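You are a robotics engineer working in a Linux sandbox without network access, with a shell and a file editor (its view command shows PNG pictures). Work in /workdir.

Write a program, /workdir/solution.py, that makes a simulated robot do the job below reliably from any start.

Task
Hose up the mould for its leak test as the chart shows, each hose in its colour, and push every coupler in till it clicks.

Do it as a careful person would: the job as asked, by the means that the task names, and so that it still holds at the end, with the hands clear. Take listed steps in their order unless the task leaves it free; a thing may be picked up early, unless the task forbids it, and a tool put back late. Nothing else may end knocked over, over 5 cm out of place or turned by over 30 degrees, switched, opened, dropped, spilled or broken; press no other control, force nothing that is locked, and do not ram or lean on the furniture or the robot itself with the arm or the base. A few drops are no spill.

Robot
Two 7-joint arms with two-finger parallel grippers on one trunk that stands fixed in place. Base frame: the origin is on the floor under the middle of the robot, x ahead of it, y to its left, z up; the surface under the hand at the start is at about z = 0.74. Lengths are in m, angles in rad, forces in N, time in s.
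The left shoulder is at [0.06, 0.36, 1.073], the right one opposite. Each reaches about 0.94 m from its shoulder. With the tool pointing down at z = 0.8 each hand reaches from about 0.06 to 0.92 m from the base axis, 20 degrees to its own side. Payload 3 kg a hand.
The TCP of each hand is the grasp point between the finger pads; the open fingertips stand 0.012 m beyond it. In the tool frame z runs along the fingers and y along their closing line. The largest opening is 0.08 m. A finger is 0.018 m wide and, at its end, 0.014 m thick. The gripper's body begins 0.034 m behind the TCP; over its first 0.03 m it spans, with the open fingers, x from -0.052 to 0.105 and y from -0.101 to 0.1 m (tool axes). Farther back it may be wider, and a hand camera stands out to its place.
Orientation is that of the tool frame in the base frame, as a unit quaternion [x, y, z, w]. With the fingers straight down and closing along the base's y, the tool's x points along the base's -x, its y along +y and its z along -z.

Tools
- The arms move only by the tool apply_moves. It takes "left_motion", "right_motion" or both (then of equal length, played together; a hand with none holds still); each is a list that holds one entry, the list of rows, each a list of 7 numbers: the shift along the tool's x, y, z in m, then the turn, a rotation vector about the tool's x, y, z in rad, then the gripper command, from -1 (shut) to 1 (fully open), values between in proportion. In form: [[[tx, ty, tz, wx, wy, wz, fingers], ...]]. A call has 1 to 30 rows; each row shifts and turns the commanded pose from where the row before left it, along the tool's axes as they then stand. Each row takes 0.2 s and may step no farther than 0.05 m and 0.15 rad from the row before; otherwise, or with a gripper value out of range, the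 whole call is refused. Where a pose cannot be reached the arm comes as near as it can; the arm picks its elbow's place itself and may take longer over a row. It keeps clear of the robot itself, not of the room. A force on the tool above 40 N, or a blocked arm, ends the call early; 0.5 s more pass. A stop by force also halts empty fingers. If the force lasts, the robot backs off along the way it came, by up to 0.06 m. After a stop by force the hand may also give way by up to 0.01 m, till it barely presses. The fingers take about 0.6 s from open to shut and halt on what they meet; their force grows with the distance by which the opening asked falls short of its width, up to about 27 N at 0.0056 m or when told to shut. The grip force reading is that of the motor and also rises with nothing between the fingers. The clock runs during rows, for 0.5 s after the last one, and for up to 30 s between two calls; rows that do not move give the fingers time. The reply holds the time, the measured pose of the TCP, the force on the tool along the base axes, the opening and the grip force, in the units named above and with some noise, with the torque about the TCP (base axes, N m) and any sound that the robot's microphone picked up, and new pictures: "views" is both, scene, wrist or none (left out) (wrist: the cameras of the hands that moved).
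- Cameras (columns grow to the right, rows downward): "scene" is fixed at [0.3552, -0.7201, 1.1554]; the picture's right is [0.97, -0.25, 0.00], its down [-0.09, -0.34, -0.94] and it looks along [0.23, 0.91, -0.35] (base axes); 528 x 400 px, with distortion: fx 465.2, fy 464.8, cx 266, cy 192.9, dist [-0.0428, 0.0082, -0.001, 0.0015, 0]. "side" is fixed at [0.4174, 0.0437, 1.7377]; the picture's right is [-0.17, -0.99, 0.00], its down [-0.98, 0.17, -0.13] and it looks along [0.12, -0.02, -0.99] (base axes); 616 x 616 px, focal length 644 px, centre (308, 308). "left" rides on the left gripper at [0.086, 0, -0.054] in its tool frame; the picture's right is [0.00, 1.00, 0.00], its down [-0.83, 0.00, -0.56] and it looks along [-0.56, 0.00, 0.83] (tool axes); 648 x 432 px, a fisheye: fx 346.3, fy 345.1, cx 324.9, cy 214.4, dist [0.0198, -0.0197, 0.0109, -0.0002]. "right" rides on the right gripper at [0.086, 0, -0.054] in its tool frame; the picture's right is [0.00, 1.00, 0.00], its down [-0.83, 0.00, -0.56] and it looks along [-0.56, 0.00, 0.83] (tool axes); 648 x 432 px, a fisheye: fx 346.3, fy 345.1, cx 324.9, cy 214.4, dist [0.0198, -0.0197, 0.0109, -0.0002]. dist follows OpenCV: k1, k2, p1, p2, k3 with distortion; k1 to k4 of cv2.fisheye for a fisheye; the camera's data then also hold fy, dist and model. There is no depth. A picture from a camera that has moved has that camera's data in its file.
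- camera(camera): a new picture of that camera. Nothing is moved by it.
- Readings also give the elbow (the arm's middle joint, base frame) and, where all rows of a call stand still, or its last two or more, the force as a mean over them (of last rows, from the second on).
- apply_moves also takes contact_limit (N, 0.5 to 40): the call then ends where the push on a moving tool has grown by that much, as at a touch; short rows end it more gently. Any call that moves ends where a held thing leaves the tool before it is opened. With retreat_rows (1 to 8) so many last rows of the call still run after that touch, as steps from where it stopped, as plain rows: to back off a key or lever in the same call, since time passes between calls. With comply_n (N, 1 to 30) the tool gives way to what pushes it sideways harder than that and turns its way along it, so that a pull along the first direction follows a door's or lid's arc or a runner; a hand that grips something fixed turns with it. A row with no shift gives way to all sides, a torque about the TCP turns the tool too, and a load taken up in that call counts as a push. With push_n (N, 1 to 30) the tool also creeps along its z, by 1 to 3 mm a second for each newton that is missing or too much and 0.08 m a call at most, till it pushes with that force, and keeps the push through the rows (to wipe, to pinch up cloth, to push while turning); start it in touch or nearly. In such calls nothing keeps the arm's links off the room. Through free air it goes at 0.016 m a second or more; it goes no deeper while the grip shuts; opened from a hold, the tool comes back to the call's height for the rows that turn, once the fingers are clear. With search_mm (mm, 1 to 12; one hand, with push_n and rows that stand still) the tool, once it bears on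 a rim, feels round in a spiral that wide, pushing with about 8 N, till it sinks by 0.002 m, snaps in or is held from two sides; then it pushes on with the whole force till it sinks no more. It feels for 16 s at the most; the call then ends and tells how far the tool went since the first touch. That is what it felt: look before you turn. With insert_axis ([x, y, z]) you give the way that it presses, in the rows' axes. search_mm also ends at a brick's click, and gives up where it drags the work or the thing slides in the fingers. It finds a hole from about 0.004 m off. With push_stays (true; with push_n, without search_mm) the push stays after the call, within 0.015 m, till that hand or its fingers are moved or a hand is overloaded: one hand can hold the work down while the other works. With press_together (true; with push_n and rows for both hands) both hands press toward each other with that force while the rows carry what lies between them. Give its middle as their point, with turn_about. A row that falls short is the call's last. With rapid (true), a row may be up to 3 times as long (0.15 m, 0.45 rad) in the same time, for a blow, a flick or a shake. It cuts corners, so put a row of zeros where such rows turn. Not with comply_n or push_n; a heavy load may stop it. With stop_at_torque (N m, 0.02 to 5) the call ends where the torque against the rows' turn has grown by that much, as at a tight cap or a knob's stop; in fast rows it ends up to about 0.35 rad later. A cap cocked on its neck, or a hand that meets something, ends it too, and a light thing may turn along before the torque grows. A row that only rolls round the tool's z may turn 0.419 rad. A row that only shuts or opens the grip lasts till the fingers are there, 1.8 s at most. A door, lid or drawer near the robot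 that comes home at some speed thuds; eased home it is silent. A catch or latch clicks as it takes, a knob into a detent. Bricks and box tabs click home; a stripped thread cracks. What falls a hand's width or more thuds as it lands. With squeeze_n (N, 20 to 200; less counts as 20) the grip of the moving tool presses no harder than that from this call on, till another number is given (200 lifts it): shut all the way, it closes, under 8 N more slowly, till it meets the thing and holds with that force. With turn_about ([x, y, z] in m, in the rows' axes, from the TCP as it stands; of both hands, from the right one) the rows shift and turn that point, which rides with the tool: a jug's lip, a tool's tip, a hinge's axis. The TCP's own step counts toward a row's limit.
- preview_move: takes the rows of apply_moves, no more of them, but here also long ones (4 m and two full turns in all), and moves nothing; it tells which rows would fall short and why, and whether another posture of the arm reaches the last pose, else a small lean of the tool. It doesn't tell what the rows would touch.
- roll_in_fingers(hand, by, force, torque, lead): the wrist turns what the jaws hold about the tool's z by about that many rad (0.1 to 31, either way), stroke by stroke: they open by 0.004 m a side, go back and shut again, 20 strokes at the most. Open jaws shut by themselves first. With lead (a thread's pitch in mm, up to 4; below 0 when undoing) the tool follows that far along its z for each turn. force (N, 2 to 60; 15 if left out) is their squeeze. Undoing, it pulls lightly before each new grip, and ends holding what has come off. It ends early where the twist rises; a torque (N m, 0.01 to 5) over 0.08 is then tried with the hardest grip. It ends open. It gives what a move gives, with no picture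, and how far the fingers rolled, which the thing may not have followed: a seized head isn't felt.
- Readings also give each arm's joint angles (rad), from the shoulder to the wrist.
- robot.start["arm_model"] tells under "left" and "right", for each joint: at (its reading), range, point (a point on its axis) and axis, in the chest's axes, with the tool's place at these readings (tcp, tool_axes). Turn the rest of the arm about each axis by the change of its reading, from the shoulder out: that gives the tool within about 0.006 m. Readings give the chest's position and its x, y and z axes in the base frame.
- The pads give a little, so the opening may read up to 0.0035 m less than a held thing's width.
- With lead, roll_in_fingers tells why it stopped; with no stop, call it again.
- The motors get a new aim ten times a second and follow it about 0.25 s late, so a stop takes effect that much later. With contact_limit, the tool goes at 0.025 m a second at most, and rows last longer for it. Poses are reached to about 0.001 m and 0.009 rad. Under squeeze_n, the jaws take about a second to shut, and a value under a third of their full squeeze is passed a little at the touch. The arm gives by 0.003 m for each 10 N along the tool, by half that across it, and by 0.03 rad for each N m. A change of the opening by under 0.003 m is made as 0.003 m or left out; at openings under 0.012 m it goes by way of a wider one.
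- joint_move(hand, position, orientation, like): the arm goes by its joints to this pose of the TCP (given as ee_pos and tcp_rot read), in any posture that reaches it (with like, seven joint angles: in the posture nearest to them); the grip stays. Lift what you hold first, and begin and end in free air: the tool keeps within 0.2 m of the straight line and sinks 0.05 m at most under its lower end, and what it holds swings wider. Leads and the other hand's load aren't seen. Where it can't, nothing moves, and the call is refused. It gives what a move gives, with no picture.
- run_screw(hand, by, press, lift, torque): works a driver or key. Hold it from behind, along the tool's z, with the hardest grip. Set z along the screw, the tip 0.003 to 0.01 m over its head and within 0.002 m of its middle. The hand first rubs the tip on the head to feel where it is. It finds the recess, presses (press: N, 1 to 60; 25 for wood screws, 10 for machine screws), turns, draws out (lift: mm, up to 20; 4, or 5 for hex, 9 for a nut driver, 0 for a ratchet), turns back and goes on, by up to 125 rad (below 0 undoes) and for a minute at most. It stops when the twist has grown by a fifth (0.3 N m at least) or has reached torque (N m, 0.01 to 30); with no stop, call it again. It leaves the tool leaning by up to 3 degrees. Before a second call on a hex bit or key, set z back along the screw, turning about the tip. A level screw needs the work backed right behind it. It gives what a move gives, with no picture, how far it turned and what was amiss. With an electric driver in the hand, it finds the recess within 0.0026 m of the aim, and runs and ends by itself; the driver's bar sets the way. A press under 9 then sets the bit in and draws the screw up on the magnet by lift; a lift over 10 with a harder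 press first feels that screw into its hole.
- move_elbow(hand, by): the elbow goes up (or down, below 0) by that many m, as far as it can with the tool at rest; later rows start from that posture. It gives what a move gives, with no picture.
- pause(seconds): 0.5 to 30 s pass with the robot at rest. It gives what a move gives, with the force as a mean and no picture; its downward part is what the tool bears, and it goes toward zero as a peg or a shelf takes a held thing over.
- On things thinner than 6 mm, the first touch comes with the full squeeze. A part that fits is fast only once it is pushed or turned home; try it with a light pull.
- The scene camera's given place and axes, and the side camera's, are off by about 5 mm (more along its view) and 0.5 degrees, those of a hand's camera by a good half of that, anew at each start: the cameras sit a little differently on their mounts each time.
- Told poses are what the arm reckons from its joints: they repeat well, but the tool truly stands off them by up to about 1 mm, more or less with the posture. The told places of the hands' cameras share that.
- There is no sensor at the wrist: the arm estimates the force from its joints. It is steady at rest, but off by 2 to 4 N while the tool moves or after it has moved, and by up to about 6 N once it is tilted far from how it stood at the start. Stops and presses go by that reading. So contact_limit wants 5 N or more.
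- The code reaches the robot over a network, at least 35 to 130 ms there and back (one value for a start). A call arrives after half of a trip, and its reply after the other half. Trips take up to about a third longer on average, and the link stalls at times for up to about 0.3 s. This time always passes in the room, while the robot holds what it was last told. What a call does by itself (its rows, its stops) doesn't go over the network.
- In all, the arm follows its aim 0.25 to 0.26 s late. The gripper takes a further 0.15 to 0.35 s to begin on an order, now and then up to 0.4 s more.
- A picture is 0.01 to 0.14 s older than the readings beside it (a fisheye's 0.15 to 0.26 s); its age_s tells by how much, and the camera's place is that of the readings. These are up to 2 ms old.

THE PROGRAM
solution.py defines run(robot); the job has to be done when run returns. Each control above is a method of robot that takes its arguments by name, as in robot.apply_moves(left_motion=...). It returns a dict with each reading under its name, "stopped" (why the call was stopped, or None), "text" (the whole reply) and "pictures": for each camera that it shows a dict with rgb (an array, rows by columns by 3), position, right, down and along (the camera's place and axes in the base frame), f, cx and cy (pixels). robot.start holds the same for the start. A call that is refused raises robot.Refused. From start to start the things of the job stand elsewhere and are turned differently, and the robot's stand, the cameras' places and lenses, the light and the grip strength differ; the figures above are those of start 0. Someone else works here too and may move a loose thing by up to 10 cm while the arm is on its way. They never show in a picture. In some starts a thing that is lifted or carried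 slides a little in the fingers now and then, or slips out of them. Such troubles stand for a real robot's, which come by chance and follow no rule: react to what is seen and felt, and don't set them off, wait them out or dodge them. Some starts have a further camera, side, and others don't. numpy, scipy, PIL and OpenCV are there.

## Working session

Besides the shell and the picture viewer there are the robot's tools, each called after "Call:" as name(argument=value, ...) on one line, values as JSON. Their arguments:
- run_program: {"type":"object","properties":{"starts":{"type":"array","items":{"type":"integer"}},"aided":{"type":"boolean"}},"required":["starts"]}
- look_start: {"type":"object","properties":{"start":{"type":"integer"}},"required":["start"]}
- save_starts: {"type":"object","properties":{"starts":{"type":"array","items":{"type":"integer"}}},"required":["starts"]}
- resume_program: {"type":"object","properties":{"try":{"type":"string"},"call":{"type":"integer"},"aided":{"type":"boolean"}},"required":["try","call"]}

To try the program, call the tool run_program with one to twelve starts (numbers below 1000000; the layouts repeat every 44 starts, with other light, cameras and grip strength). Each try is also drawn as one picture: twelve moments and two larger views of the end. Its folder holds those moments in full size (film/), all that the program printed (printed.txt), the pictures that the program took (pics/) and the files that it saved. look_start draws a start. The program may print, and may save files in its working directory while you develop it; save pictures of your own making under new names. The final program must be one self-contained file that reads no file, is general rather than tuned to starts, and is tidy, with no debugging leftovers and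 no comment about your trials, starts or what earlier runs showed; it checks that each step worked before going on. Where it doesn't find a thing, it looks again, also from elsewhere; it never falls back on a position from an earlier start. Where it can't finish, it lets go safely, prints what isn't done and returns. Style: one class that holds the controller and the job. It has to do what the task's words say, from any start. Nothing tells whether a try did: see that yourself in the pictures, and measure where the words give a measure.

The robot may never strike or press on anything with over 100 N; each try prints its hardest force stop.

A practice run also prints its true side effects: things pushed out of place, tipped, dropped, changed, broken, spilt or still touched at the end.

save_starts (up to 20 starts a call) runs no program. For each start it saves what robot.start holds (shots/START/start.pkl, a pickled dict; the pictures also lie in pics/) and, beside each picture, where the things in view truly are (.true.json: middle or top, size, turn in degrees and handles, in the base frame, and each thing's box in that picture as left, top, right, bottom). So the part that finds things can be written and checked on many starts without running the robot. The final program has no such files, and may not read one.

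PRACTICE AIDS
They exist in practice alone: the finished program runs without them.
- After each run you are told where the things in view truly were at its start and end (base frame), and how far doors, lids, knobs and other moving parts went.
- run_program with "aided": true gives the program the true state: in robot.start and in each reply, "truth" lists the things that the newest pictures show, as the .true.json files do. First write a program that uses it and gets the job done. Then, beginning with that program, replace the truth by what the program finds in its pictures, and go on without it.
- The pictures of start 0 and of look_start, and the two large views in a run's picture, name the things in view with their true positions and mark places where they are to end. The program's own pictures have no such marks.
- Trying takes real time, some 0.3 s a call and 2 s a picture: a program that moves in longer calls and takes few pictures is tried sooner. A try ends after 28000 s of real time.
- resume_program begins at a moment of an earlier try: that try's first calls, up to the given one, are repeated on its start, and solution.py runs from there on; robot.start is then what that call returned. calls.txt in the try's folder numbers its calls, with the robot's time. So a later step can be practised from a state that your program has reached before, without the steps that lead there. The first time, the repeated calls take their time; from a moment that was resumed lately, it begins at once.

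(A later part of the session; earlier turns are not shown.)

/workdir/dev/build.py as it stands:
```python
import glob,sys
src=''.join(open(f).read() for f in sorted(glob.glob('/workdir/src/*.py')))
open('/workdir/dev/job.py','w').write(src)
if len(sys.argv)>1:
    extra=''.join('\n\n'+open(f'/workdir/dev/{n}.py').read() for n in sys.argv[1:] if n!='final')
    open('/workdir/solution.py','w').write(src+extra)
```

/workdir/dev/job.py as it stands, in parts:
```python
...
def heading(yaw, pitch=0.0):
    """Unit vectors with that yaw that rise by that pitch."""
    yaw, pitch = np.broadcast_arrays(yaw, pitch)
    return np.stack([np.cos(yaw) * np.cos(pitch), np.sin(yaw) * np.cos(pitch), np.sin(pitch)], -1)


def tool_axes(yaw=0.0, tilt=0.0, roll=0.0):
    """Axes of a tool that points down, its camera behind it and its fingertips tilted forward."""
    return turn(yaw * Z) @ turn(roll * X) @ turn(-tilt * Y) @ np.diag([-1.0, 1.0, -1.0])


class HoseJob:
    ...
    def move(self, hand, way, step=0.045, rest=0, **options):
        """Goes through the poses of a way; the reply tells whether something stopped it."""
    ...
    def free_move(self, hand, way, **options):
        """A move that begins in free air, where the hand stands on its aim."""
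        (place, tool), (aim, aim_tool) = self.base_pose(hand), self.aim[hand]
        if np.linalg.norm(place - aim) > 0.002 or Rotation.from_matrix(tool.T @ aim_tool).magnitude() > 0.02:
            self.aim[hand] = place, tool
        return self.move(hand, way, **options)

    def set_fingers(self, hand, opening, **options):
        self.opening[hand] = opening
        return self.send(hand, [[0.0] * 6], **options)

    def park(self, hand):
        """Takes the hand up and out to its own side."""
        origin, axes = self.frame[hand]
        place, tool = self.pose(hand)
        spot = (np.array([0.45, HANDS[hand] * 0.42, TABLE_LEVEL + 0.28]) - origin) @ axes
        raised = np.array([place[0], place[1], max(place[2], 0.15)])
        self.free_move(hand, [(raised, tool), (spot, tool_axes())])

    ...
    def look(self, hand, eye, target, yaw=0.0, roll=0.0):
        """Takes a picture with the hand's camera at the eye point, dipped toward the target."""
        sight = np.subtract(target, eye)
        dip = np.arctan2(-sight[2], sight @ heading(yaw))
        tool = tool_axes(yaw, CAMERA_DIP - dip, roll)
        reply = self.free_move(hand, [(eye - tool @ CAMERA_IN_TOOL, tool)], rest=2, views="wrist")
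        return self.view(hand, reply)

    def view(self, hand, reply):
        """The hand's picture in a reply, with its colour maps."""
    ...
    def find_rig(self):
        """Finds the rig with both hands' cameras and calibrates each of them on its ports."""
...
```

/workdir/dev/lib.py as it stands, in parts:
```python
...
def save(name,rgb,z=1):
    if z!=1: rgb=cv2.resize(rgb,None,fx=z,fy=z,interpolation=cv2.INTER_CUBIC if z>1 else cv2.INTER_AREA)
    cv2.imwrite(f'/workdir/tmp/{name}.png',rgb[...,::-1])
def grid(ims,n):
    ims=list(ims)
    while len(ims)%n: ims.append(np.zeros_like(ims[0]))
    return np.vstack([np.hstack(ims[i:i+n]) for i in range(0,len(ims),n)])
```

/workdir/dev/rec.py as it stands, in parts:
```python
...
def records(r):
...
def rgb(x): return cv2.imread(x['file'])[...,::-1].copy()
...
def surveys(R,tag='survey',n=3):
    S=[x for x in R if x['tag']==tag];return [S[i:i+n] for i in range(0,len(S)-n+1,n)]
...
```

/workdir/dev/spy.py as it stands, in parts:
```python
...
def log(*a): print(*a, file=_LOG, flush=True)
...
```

View /workdir/tmp/a.png

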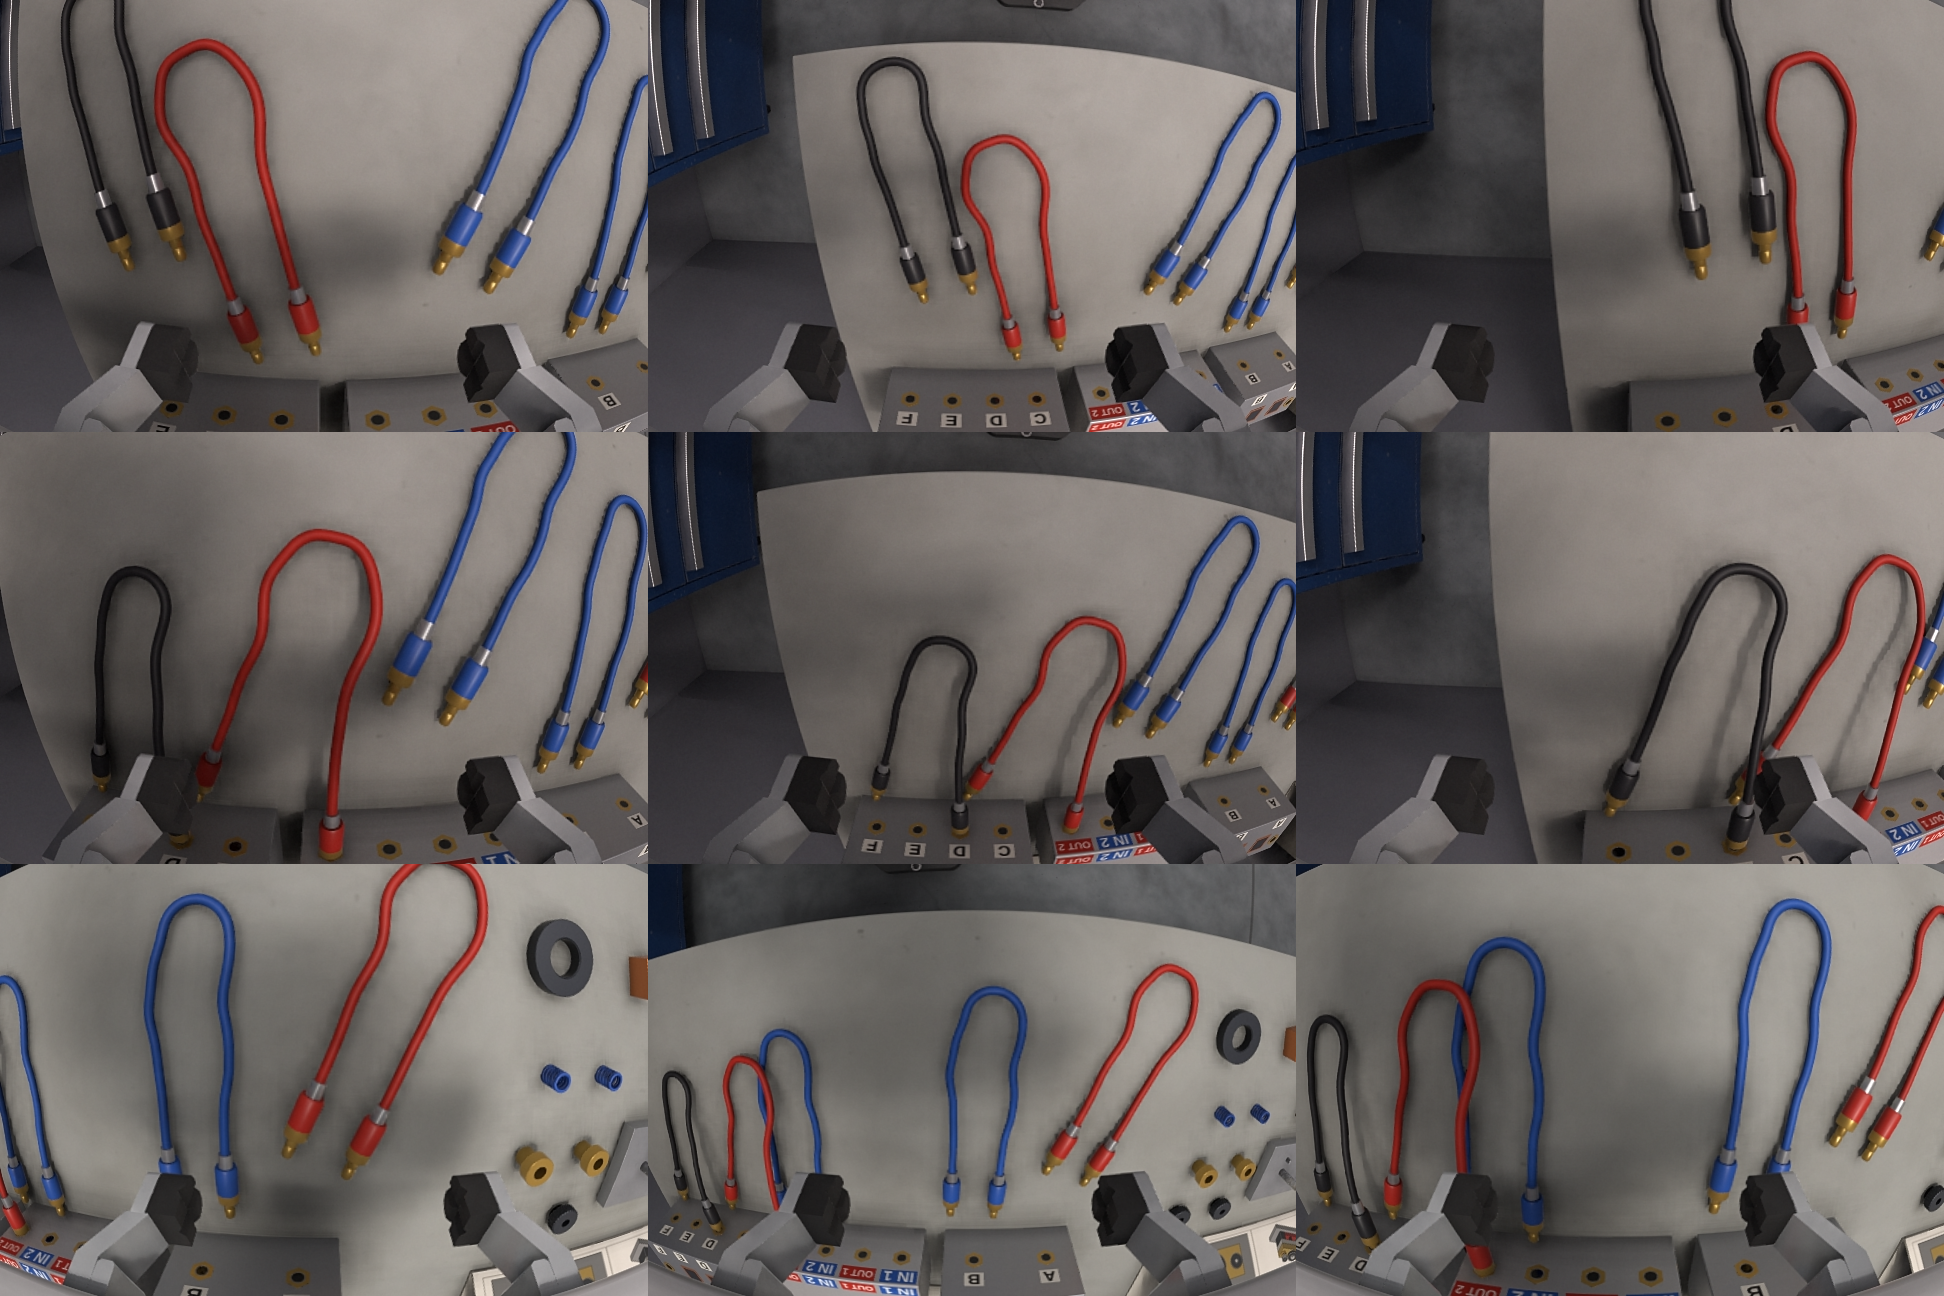

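View /workdir/tmp/b.png

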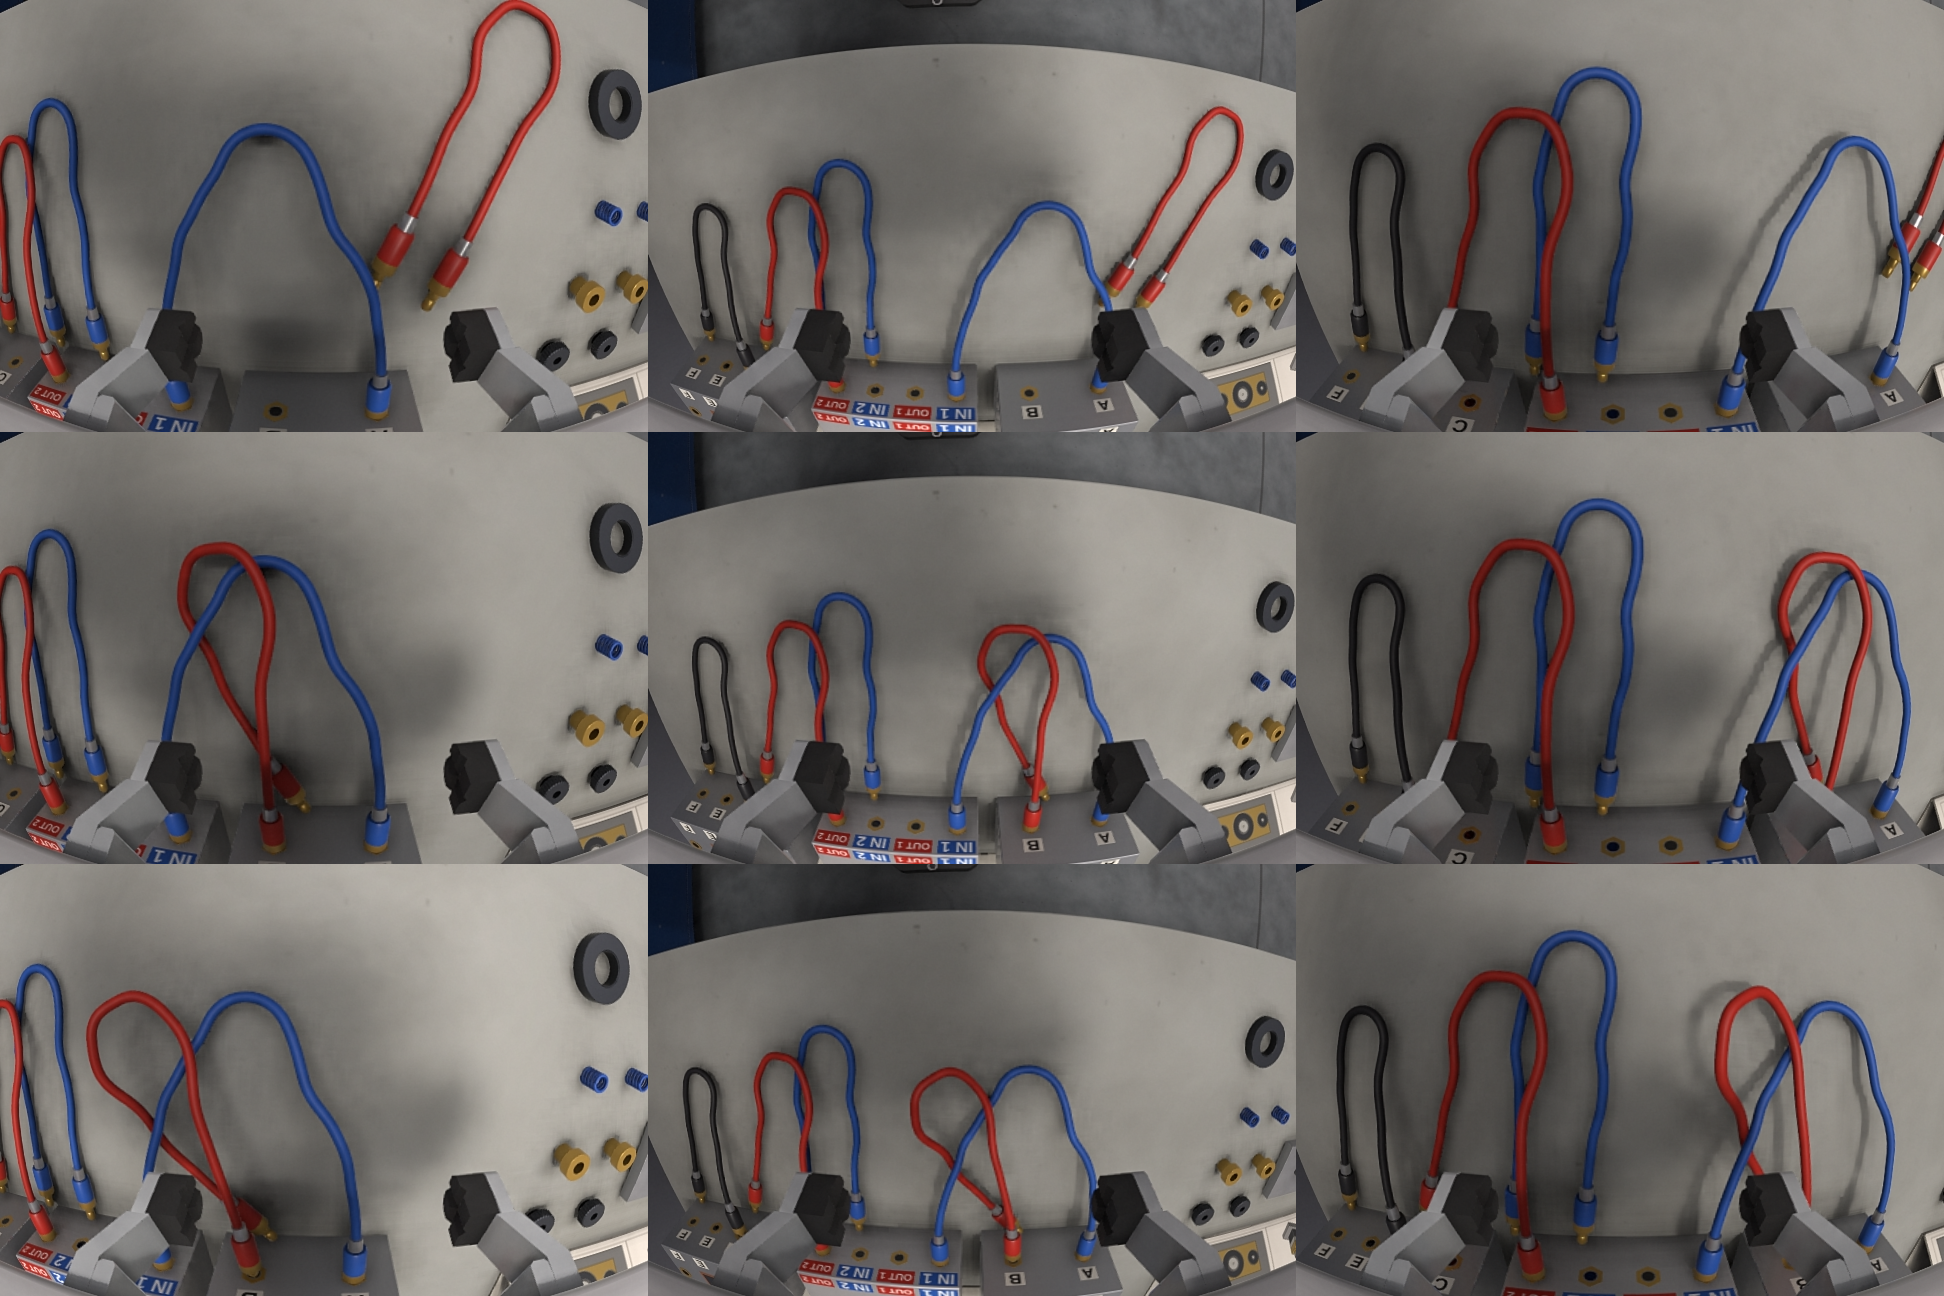

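```bash
cd /workdir && cat > dev/e7.py <<'E'
class E(Spy):
    def survey(self,h,y):
        self.tag='survey';self.opening[h]=.08
        for x,dy,z,dip in ((-.15,.08,.21,70),(-.23,.10,.29,68),(-.23,-.10,.29,68),(-.15,-.08,.21,70)):
            eye=np.array([x,y+dy,z]);self.look(h,eye,eye+heading(0,-np.radians(dip)))
    def couplers(self,h,T):
        o,a=self.frame[h];return [(t['name'].split()[0],(np.array(t['centre'])-o)@a,np.radians((t['yaw']+270)%360-180),t['tilt']) for t in T if 'coupler' in t['name']]
    def state(self,h,note):
        T=self.robot.camera(camera='scene')['truth']
        log(note,'|'.join('%s %s %.0f %.0f'%(n[:3],(c*1e3).round(),np.degrees(y),t) for n,c,y,t in self.couplers(h,T) if n=='blue'))
def run(robot):
    j=E(robot);j.tag='cal';log(j.find_rig(),j.frame,j.mount)
    j.survey('right',-.13);j.park('right');h='left';j.survey(h,.16)
    C=[c for c in j.couplers(h,j.truth) if c[0]=='blue'];_,c,yaw,_=max(C,key=lambda c:c[1][1])
    R=tool_axes(yaw,np.radians(20));g=c-.009*heading(yaw);g[2]=.0155;j.opening[h]=.03;j.tag='pick'
    j.view(h,j.free_move(h,[(g+.07*Z,R)],rest=2,views='wrist'));j.move(h,[(g,R)],step=.008);j.view(h,j.set_fingers(h,0,views='wrist'));j.state(h,'held')
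    R=tool_axes(0,np.radians(20));j.tag='lift'
    for z in (.05,.09,.13,.17,.21,.25,.30,.25,.21,.17,.13,.09,.05):
        j.view(h,j.move(h,[(np.array([-.08,.15,z]),R)],step=.015,rest=3,views='wrist'));j.state(h,'z%.2f'%z)
    for x,y in ((-.05,.15),(-.13,.15),(-.05,.15),(-.05,.12),(-.13,.09),(-.05,.09),(-.05,.12),(-.05,.15),(-.05,.18),(-.05,.21),(-.05,.24),(-.05,.21),(-.05,.18),(-.05,.15),(-.05,.12)):
        j.move(h,[(np.array([x,y,.05]),R)],step=.015,rest=1);j.state(h,'xy %.2f %.2f'%(x,y))
    j.move(h,[(np.array([-.06,.12,.016]),R)],step=.01);j.set_fingers(h,.03);j.park(h)
E
python3 dev/build.py spy e7
```

```text
(no output)
```

Call:
run_program(starts=[0,3,5], aided=true)

```text
start 0: the program ran to its end; ended at 120 s after 92 calls; force stops 0; side effects: none; picture: runs/011_start0/film.png
truly, at the start (base frame, m): blue hose middle [0.473, 0.055, 0.744]; blue coupler middle [0.582, 0.033, 0.748], turned -112.0 degrees; blue coupler middle [0.566, -0.006, 0.748], turned -112.0 degrees; blue hose middle [0.524, 0.149, 0.744]; blue coupler middle [0.635, 0.161, 0.748], turned -94.0 degrees; blue coupler middle [0.632, 0.119, 0.748], turned -94.0 degrees; red hose middle [0.491, 0.279, 0.744]; red coupler middle [0.599, 0.254, 0.748], turned -114.0 degrees; red coupler middle [0.582, 0.216, 0.748], turned -114.0 degrees; red hose middle [0.528, -0.144, 0.744]; red coupler middle [0.629, -0.098, 0.748], turned -76.0 degrees; red coupler middle [0.639, -0.139, 0.748], turned -76.0 degrees; black hose middle [0.467, -0.225, 0.744]; black coupler middle [0.558, -0.182, 0.748], turned -77.0 degrees; black coupler middle [0.567, -0.223, 0.748], turned -77.0 degrees; guide bush middle [0.62, 0.38, 0.753], turned -90.0 degrees
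truly, at the end (base frame, m): blue hose middle [0.459, 0.024, 0.744]; blue coupler middle [0.57, 0.037, 0.748], turned -94.0 degrees; blue coupler middle [0.567, -0.006, 0.748], turned -95.0 degrees; blue hose middle [0.535, 0.097, 0.744]; blue coupler middle [0.642, 0.124, 0.748], turned -86.0 degrees; blue coupler middle [0.645, 0.098, 0.748], turned -79.0 degrees; red hose middle [0.491, 0.279, 0.744]; red coupler middle [0.599, 0.254, 0.748], turned -114.0 degrees; red coupler middle [0.582, 0.216, 0.748], turned -114.0 degrees; red hose middle [0.528, -0.144, 0.744]; red coupler middle [0.629, -0.098, 0.748], turned -76.0 degrees; red coupler middle [0.639, -0.139, 0.748], turned -76.0 degrees; black hose middle [0.467, -0.225, 0.744]; black coupler middle [0.558, -0.182, 0.748], turned -77.0 degrees; black coupler middle [0.567, -0.223, 0.748], turned -77.0 degrees; copper insert middle [0.475, 0.47, 0.75], turned -78.0 degrees

start 3: the program ran to its end; ended at 133 s after 92 calls; force stops 0; side effects: none; picture: runs/011_start3/film.png
truly, at the start (base frame, m): blue hose middle [0.617, 0.034, 0.744]; blue coupler middle [0.732, 0.027, 0.748], turned -105.0 degrees; blue coupler middle [0.707, -0.037, 0.748], turned -116.0 degrees; blue hose middle [0.555, 0.117, 0.747]; blue coupler middle [0.667, 0.12, 0.749], turned 105.0 degrees; blue coupler middle [0.652, 0.177, 0.749], turned 111.0 degrees; red hose middle [0.619, 0.307, 0.744]; red coupler middle [0.724, 0.266, 0.748], turned -127.0 degrees; red coupler middle [0.698, 0.233, 0.748], turned -127.0 degrees; red hose middle [0.563, -0.135, 0.744]; red coupler middle [0.66, -0.081, 0.748], turned -72.0 degrees; red coupler middle [0.673, -0.121, 0.748], turned -72.0 degrees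; black hose middle [0.61, -0.284, 0.744]; black coupler middle [0.676, -0.209, 0.748], turned -54.0 degrees; black coupler middle [0.701, -0.243, 0.748], turned -54.0 degrees; locating ring middle [0.575, 0.38, 0.745], turned -90.0 degrees
truly, at the end (base frame, m): blue hose middle [0.65, 0.024, 0.744]; blue coupler middle [0.762, 0.031, 0.748], turned -100.0 degrees; blue coupler middle [0.751, -0.035, 0.748], turned -109.0 degrees; blue hose middle [0.836, 0.104, 0.758]; blue coupler middle [0.732, 0.081, 0.748], turned 99.0 degrees; blue coupler middle [0.73, 0.118, 0.748], turned -106.0 degrees; red hose middle [0.619, 0.307, 0.744]; red coupler middle [0.724, 0.266, 0.748], turned -127.0 degrees; red coupler middle [0.698, 0.233, 0.748], turned -128.0 degrees; red hose middle [0.563, -0.135, 0.744]; red coupler middle [0.66, -0.081, 0.748], turned -72.0 degrees; red coupler middle [0.673, -0.121, 0.748], turned -72.0 degrees; black hose middle [0.61, -0.284, 0.744]; black coupler middle [0.676, -0.209, 0.748], turned -54.0 degrees; black coupler middle [0.701, -0.243, 0.748], turned -54.0 degrees; copper insert middle [0.575, 0.47, 0.75], turned -78.0 degrees

start 5: the program ran to its end; ended at 125 s after 92 calls; force stops 0; side effects: none; picture: runs/011_start5/film.png
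truly, at the start (base frame, m): blue hose middle [0.519, 0.023, 0.744]; blue coupler middle [0.62, 0.069, 0.748], turned -76.0 degrees; blue coupler middle [0.63, 0.029, 0.748], turned -76.0 degrees; blue hose middle [0.581, 0.183, 0.744]; blue coupler middle [0.692, 0.173, 0.748], turned -106.0 degrees; blue coupler middle [0.68, 0.132, 0.748], turned -106.0 degrees; red hose middle [0.512, 0.286, 0.744]; red coupler middle [0.622, 0.27, 0.748], turned -109.0 degrees; red coupler middle [0.608, 0.23, 0.748], turned -109.0 degrees; red hose middle [0.516, -0.074, 0.744]; red coupler middle [0.619, -0.033, 0.748], turned -79.0 degrees; red coupler middle [0.627, -0.075, 0.748], turned -79.0 degrees; black hose middle [0.592, -0.149, 0.744]; black coupler middle [0.69, -0.17, 0.748], turned -114.0 degrees; black coupler middle [0.673, -0.208, 0.748], turned -114.0 degrees; hose chart middle [0.912, -0.022, 0.883], turned -95.0 degrees
truly, at the end (base frame, m): blue hose middle [0.519, 0.023, 0.744]; blue coupler middle [0.62, 0.069, 0.748], turned -76.0 degrees; blue coupler middle [0.63, 0.029, 0.748], turned -76.0 degrees; blue hose middle [0.582, 0.147, 0.744]; blue coupler middle [0.689, 0.17, 0.748], turned -90.0 degrees; blue coupler middle [0.693, 0.133, 0.748], turned -87.0 degrees; red hose middle [0.512, 0.286, 0.744]; red coupler middle [0.622, 0.27, 0.748], turned -109.0 degrees; red coupler middle [0.608, 0.23, 0.748], turned -109.0 degrees; red hose middle [0.516, -0.074, 0.744]; red coupler middle [0.619, -0.033, 0.748], turned -79.0 degrees; red coupler middle [0.627, -0.075, 0.748], turned -79.0 degrees; black hose middle [0.592, -0.149, 0.744]; black coupler middle [0.69, -0.17, 0.748], turned -114.0 degrees; black coupler middle [0.673, -0.208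, 0.748], turned -114.0 degrees; locating ring middle [0.525, 0.43, 0.745], turned -90.0 degrees
```

```bash
ls /workdir/runs
```

```text
002_start1
005_start0
006_start0
007_start0
008_start0
009_start0
010_start0
011_start0
011_start3
011_start5
```

```bash
cd /workdir/runs && for s in 0 3 5; do grep "^held\|^z\|^xy" 011_start$s/log.txt | sed 's/blu //g; s/\. */ /g' | cut -c1-130; echo; done
```

```text
held [-108 33 9 ] -22 90|[-124 -6 9 ] -22 90|[-54 161 9 ] -4 90|[-58 119 9 ] -4 90
z0 05 [-108 33 9 ] -22 90|[-124 -6 9 ] -22 90|[-71 150 43 ] 0 90|[-65 118 9 ] 4 90
z0 09 [-108 33 9 ] -22 90|[-124 -6 9 ] -22 90|[-70 150 83 ] 0 90|[-64 116 10 ] 1 84
z0 13 [-108 33 9 ] -22 90|[-124 -6 9 ] -22 90|[-71 150 123 ] 0 90|[-78 83 13 ] -18 73
z0 17 [-108 33 9 ] -22 90|[-124 -6 9 ] -22 90|[-70 150 163 ] 0 90|[-109 84 19 ] -32 55
z0 21 [-108 33 9 ] -22 90|[-124 -6 9 ] -22 90|[-70 150 203 ] 0 90|[-124 92 24 ] -45 42
z0 25 [-108 33 9 ] -22 90|[-124 -6 9 ] -22 90|[-70 150 243 ] 0 90|[-151 101 27 ] -63 27
z0 30 [-108 33 9 ] -22 90|[-124 -6 9 ] -22 90|[-70 150 293 ] 0 91|[-172 109 43 ] -87 16
z0 25 [-108 33 9 ] -22 90|[-124 -6 9 ] -22 90|[-70 150 243 ] 0 91|[-161 103 28 ] -66 23
z0 21 [-108 33 9 ] -22 90|[-124 -6 9 ] -22 90|[-70 150 204 ] 0 91|[-143 96 26 ] -45 34
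z0 17 [-108 33 9 ] -22 90|[-124 -6 9 ] -22 90|[-70 150 163 ] 0 91|[-114 86 19 ] -34 55
z0 13 [-108 33 9 ] -22 90|[-124 -6 9 ] -22 90|[-70 150 123 ] 0 91|[-92 78 13 ] -26 72
z0 09 [-108 33 9 ] -22 90|[-124 -6 9 ] -22 90|[-71 150 83 ] 0 91|[-79 75 10 ] -17 84
z0 05 [-108 33 9 ] -22 90|[-124 -6 9 ] -22 90|[-71 151 44 ] 0 91|[-79 75 10 ] -17 84
xy -0 05 0 15 [-108 33 9 ] -22 90|[-124 -6 9 ] -22 90|[-41 150 43 ] 0 91|[-59 68 9 ] -20 90
xy -0 13 0 15 [-108 33 9 ] -22 90|[-124 -6 9 ] -22 90|[-120 150 43 ] 0 91|[-116 97 9 ] -5 90
xy -0 05 0 15 [-108 33 9 ] -22 90|[-124 -6 9 ] -22 90|[-40 150 44 ] 0 91|[-55 74 9 ] -17 90
xy -0 05 0 12 [-108 33 9 ] -22 90|[-124 -6 9 ] -22 90|[-41 120 43 ] 0 91|[-45 69 9 ] -5 90
xy -0 13 0 09 [-120 37 9 ] -4 90|[-123 -6 9 ] -5 90|[-121 90 44 ] 0 91|[-115 72 9 ] 6 90
xy -0 05 0 09 [-120 37 9 ] -4 90|[-123 -6 9 ] -5 90|[-42 90 43 ] 0 91|[-44 45 9 ] -3 90
xy -0 05 0 12 [-120 37 9 ] -4 90|[-123 -6 9 ] -5 90|[-42 120 43 ] 0 91|[-43 46 9 ] -10 90
xy -0 05 0 15 [-120 37 9 ] -4 90|[-123 -6 9 ] -5 90|[-41 150 44 ] 0 91|[-49 53 9 ] -20 90
xy -0 05 0 18 [-120 37 9 ] -4 90|[-123 -6 9 ] -5 90|[-41 180 44 ] 0 91|[-57 66 9 ] -26 90
xy -0 05 0 21 [-120 37 9 ] -4 90|[-123 -6 9 ] -5 90|[-41 210 44 ] 0 91|[-67 93 9 ] -31 90
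xy -0 05 0 24 [-120 37 9 ] -4 90|[-123 -6 9 ] -5 90|[-41 240 44 ] 0 91|[-73 118 9 ] -34 90
xy -0 05 0 21 [-120 37 9 ] -4 90|[-123 -6 9 ] -5 90|[-41 210 43 ] 0 91|[-68 116 9 ] -27 90
xy -0 05 0 18 [-120 37 9 ] -4 90|[-123 -6 9 ] -5 90|[-41 180 43 ] 0 91|[-52 110 9 ] -14 90
xy -0 05 0 15 [-120 37 9 ] -4 90|[-123 -6 9 ] -5 90|[-41 150 43 ] 0 91|[-43 105 9 ] -2 90
xy -0 05 0 12 [-120 37 9 ] -4 90|[-123 -6 9 ] -5 90|[-42 120 43 ] 0 91|[-38 102 9 ] 10 90

held [-57 27 9 ] -15 90|[-82 -37 9 ] -26 90|[-122 120 10 ] -166 92|[-137 177 10 ] -160 92
z0 05 [-27 31 9 ] -11 90|[-38 -35 9 ] -19 90|[-33 180 9 ] -77 90|[-69 149 45 ] -2 92
z0 09 [-27 31 9 ] -11 90|[-38 -35 9 ] -19 90|[-27 196 9 ] -80 90|[-69 150 84 ] -2 92
z0 13 [-27 31 9 ] -10 90|[-38 -35 9 ] -19 90|[-16 233 9 ] -85 90|[-69 150 124 ] -1 92
z0 17 [-27 31 9 ] -10 90|[-38 -35 9 ] -19 90|[-13 242 11 ] 168 79|[-69 150 164 ] -1 93
z0 21 [-27 31 9 ] -10 90|[-38 -35 9 ] -19 90|[-13 243 12 ] 166 74|[-69 150 204 ] -1 93
z0 25 [-27 31 9 ] -10 90|[-38 -35 9 ] -19 90|[-55 206 23 ] -124 45|[-68 150 244 ] -1 94
z0 30 [-27 31 9 ] -10 90|[-38 -35 9 ] -19 90|[-24 170 49 ] -99 30|[-68 150 293 ] -1 94
z0 25 [-27 31 9 ] -10 90|[-38 -35 9 ] -19 90|[-34 167 51 ] -56 39|[-68 150 244 ] -1 94
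z0 21 [-27 31 9 ] -10 90|[-38 -35 9 ] -19 90|[-42 165 51 ] -30 46|[-68 150 203 ] -1 94
z0 17 [-27 31 9 ] -10 90|[-38 -35 9 ] -19 90|[-50 164 54 ] -12 53|[-68 150 164 ] -1 94
z0 13 [-27 31 9 ] -10 90|[-38 -35 9 ] -19 90|[-57 165 60 ] -2 61|[-68 150 124 ] 0 94
z0 09 [-27 31 9 ] -10 90|[-38 -35 9 ] -19 90|[-54 166 52 ] 1 54|[-68 150 85 ] 0 94
z0 05 [-27 31 9 ] -10 90|[-38 -35 9 ] -19 90|[-49 168 25 ] -8 38|[-69 150 47 ] 0 77
xy -0 05 0 15 [-27 31 9 ] -10 90|[-38 -35 9 ] -19 90|[-34 169 27 ] -19 30|[-40 150 45 ] 0 76
xy -0 13 0 15 [-27 31 9 ] -10 90|[-38 -35 9 ] -19 90|[-77 196 20 ] -23 55|[-119 150 47 ] 0 75
xy -0 05 0 15 [-27 31 9 ] -10 90|[-38 -35 9 ] -19 90|[-31 167 27 ] -18 30|[-41 150 45 ] 1 75
xy -0 05 0 12 [-27 31 9 ] -10 90|[-38 -35 9 ] -19 90|[-29 173 27 ] -14 26|[-40 121 48 ] 0 66
xy -0 13 0 09 [-27 31 9 ] -10 90|[-38 -35 9 ] -19 90|[-57 157 18 ] -45 60|[-119 90 49 ] 0 66
xy -0 05 0 09 [-27 31 9 ] -10 90|[-38 -35 9 ] -19 90|[-21 110 22 ] -16 47|[-40 90 48 ] 0 65
xy -0 05 0 12 [-27 31 9 ] -10 90|[-38 -35 9 ] -19 90|[-27 113 18 ] -16 60|[-41 118 49 ] -1 64
xy -0 05 0 15 [-27 31 9 ] -10 90|[-38 -35 9 ] -19 90|[-39 146 23 ] -28 46|[-40 149 48 ] -1 64
xy -0 05 0 18 [-27 31 9 ] -10 90|[-38 -35 9 ] -19 90|[-53 161 22 ] -30 49|[-41 179 48 ] -1 64
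xy -0 05 0 21 [-27 31 9 ] -10 90|[-38 -35 9 ] -19 90|[-54 173 24 ] -21 42|[-40 209 49 ] -1 64
xy -0 05 0 24 [-27 31 9 ] -10 90|[-38 -35 9 ] -19 90|[-54 187 24 ] -11 41|[-41 239 49 ] -1 64
xy -0 05 0 21 [-27 31 9 ] -10 90|[-38 -35 9 ] -19 90|[-27 188 28 ] -21 24|[-41 210 49 ] 0 63
xy -0 05 0 18 [-27 31 9 ] -10 90|[-38 -35 9 ] -19 90|[-26 158 28 ] -23 23|[-40 180 49 ] 0 63
xy -0 05 0 15 [-27 31 9 ] -10 90|[-38 -35 9 ] -19 90|[-26 128 28 ] -23 23|[-40 150 49 ] 0 63
xy -0 05 0 12 [-27 31 9 ] -10 90|[-38 -35 9 ] -19 90|[-15 89 28 ] -8 25|[-40 120 49 ] 0 62

held [-120 19 9 ] 14 90|[-110 -21 9 ] 14 90|[-48 122 9 ] -16 90|[-60 81 9 ] -16 90
z0 05 [-120 19 9 ] 14 90|[-110 -21 9 ] 14 90|[-71 149 44 ] 0 90|[-66 83 9 ] -8 90
z0 09 [-120 19 9 ] 14 90|[-110 -21 9 ] 14 90|[-71 149 83 ] 0 90|[-67 81 9 ] -10 89
z0 13 [-120 19 9 ] 14 90|[-110 -21 9 ] 14 90|[-71 149 123 ] 0 90|[-75 85 12 ] -20 74
z0 17 [-120 19 9 ] 14 90|[-110 -21 9 ] 14 90|[-71 149 163 ] 0 90|[-97 90 19 ] -32 57
z0 21 [-120 19 9 ] 14 90|[-110 -21 9 ] 14 90|[-71 150 203 ] 0 90|[-121 96 24 ] -46 42
z0 25 [-120 19 9 ] 14 90|[-110 -21 9 ] 14 90|[-71 149 243 ] 0 90|[-148 103 27 ] -64 27
z0 30 [-120 19 9 ] 14 90|[-110 -21 9 ] 14 90|[-70 150 293 ] 0 90|[-178 114 43 ] -89 15
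z0 25 [-120 19 9 ] 14 90|[-110 -21 9 ] 14 90|[-70 150 244 ] 0 90|[-162 105 28 ] -65 23
z0 21 [-120 19 9 ] 14 90|[-110 -21 9 ] 14 90|[-70 150 204 ] 0 90|[-139 96 26 ] -45 36
z0 17 [-120 19 9 ] 14 90|[-110 -21 9 ] 14 90|[-70 149 163 ] 0 90|[-113 87 19 ] -37 55
z0 13 [-120 19 9 ] 14 90|[-110 -21 9 ] 14 90|[-71 150 124 ] 0 90|[-93 80 14 ] -28 70
z0 09 [-120 19 9 ] 14 90|[-110 -21 9 ] 14 90|[-71 150 84 ] 0 90|[-68 98 12 ] -8 76
z0 05 [-120 19 9 ] 14 90|[-110 -21 9 ] 14 90|[-71 149 44 ] 0 91|[-68 103 9 ] -3 90
xy -0 05 0 15 [-120 19 9 ] 14 90|[-110 -21 9 ] 14 90|[-42 150 44 ] 0 91|[-46 93 9 ] -7 90
xy -0 13 0 15 [-120 19 9 ] 14 90|[-110 -21 9 ] 14 90|[-121 151 44 ] 0 90|[-113 105 9 ] 1 90
xy -0 05 0 15 [-120 19 9 ] 14 90|[-110 -21 9 ] 14 90|[-41 149 44 ] 0 90|[-51 81 9 ] -13 90
xy -0 05 0 12 [-120 19 9 ] 14 90|[-110 -21 9 ] 14 90|[-41 120 44 ] 0 90|[-41 76 9 ] -1 90
xy -0 13 0 09 [-120 19 9 ] 14 90|[-110 -21 9 ] 14 90|[-121 91 44 ] 0 90|[-113 67 9 ] 9 90
xy -0 05 0 09 [-120 19 9 ] 14 90|[-110 -21 9 ] 14 90|[-41 90 44 ] 0 90|[-43 42 9 ] -3 90
xy -0 05 0 12 [-120 19 9 ] 14 90|[-110 -21 9 ] 14 90|[-41 120 44 ] 0 90|[-42 43 9 ] -11 90
xy -0 05 0 15 [-120 19 9 ] 14 90|[-110 -21 9 ] 14 90|[-41 150 44 ] 0 90|[-50 52 9 ] -20 90
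xy -0 05 0 18 [-120 19 9 ] 14 90|[-110 -21 9 ] 14 90|[-41 179 44 ] 0 90|[-58 67 9 ] -27 90
xy -0 05 0 21 [-120 19 9 ] 14 90|[-110 -21 9 ] 14 90|[-41 209 44 ] 0 90|[-65 87 9 ] -31 90
xy -0 05 0 24 [-120 19 9 ] 14 90|[-110 -21 9 ] 14 90|[-41 239 44 ] 0 90|[-68 113 9 ] -34 90
xy -0 05 0 21 [-120 19 9 ] 14 90|[-110 -21 9 ] 14 90|[-41 209 44 ] 0 90|[-70 113 9 ] -28 90
xy -0 05 0 18 [-120 19 9 ] 14 90|[-110 -21 9 ] 14 90|[-41 179 44 ] 0 91|[-55 106 9 ] -16 90
xy -0 05 0 15 [-120 19 9 ] 14 90|[-110 -21 9 ] 14 90|[-41 149 44 ] 0 91|[-43 100 9 ] -5 90
xy -0 05 0 12 [-120 19 9 ] 14 90|[-110 -21 9 ] 14 90|[-41 120 44 ] 0 91|[-39 96 9 ] 7 90
```

View /workdir/runs/011_start0/film.png

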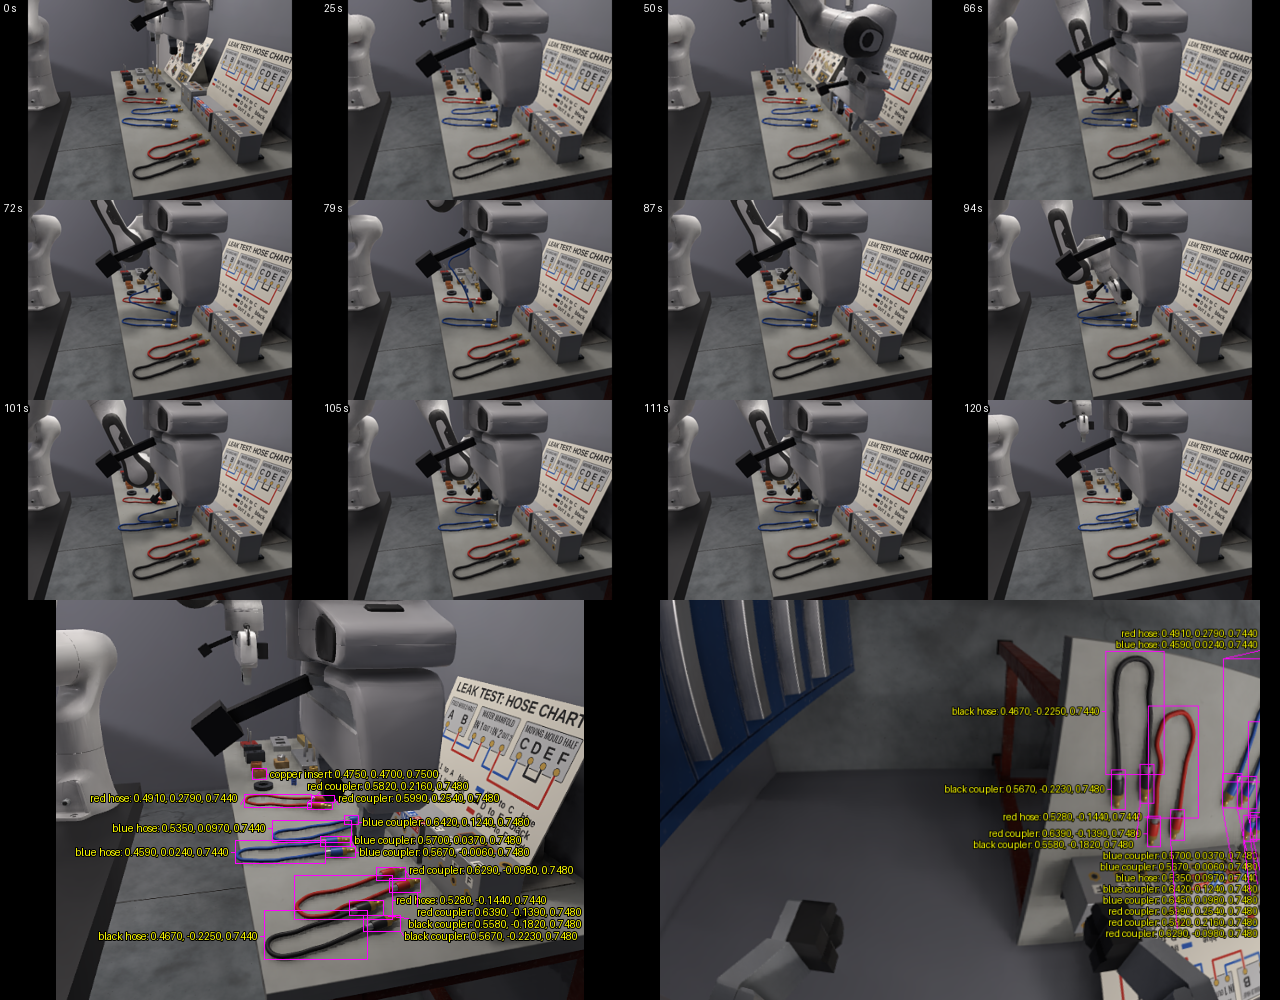

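```bash
cd /workdir/dev && cat > m2.py <<'E'
from rec import *
ims=[]
for s in (3,5):
    R=records(f'/workdir/runs/011_start{s}');S=surveys(R,n=4)
    ims+=[rgb(x) for x in S[0]][:3]
    ims+=[rgb(x) for x in S[1]][2:]+[rgb([x for x in R if x['tag']=='pick'][0])]
save('a',grid(ims,3),.85)
R=records(8)
save('b',grid([rgb(x) for x in R if x['tag'] in ('over','shut','front','push')][:4]+[rgb(x) for x in records('/workdir/runs/011_start5') if x['tag'] in ('pick','lift')][1:3],3),.85)
E
python3 m2.py
```

```text
(no output)
```

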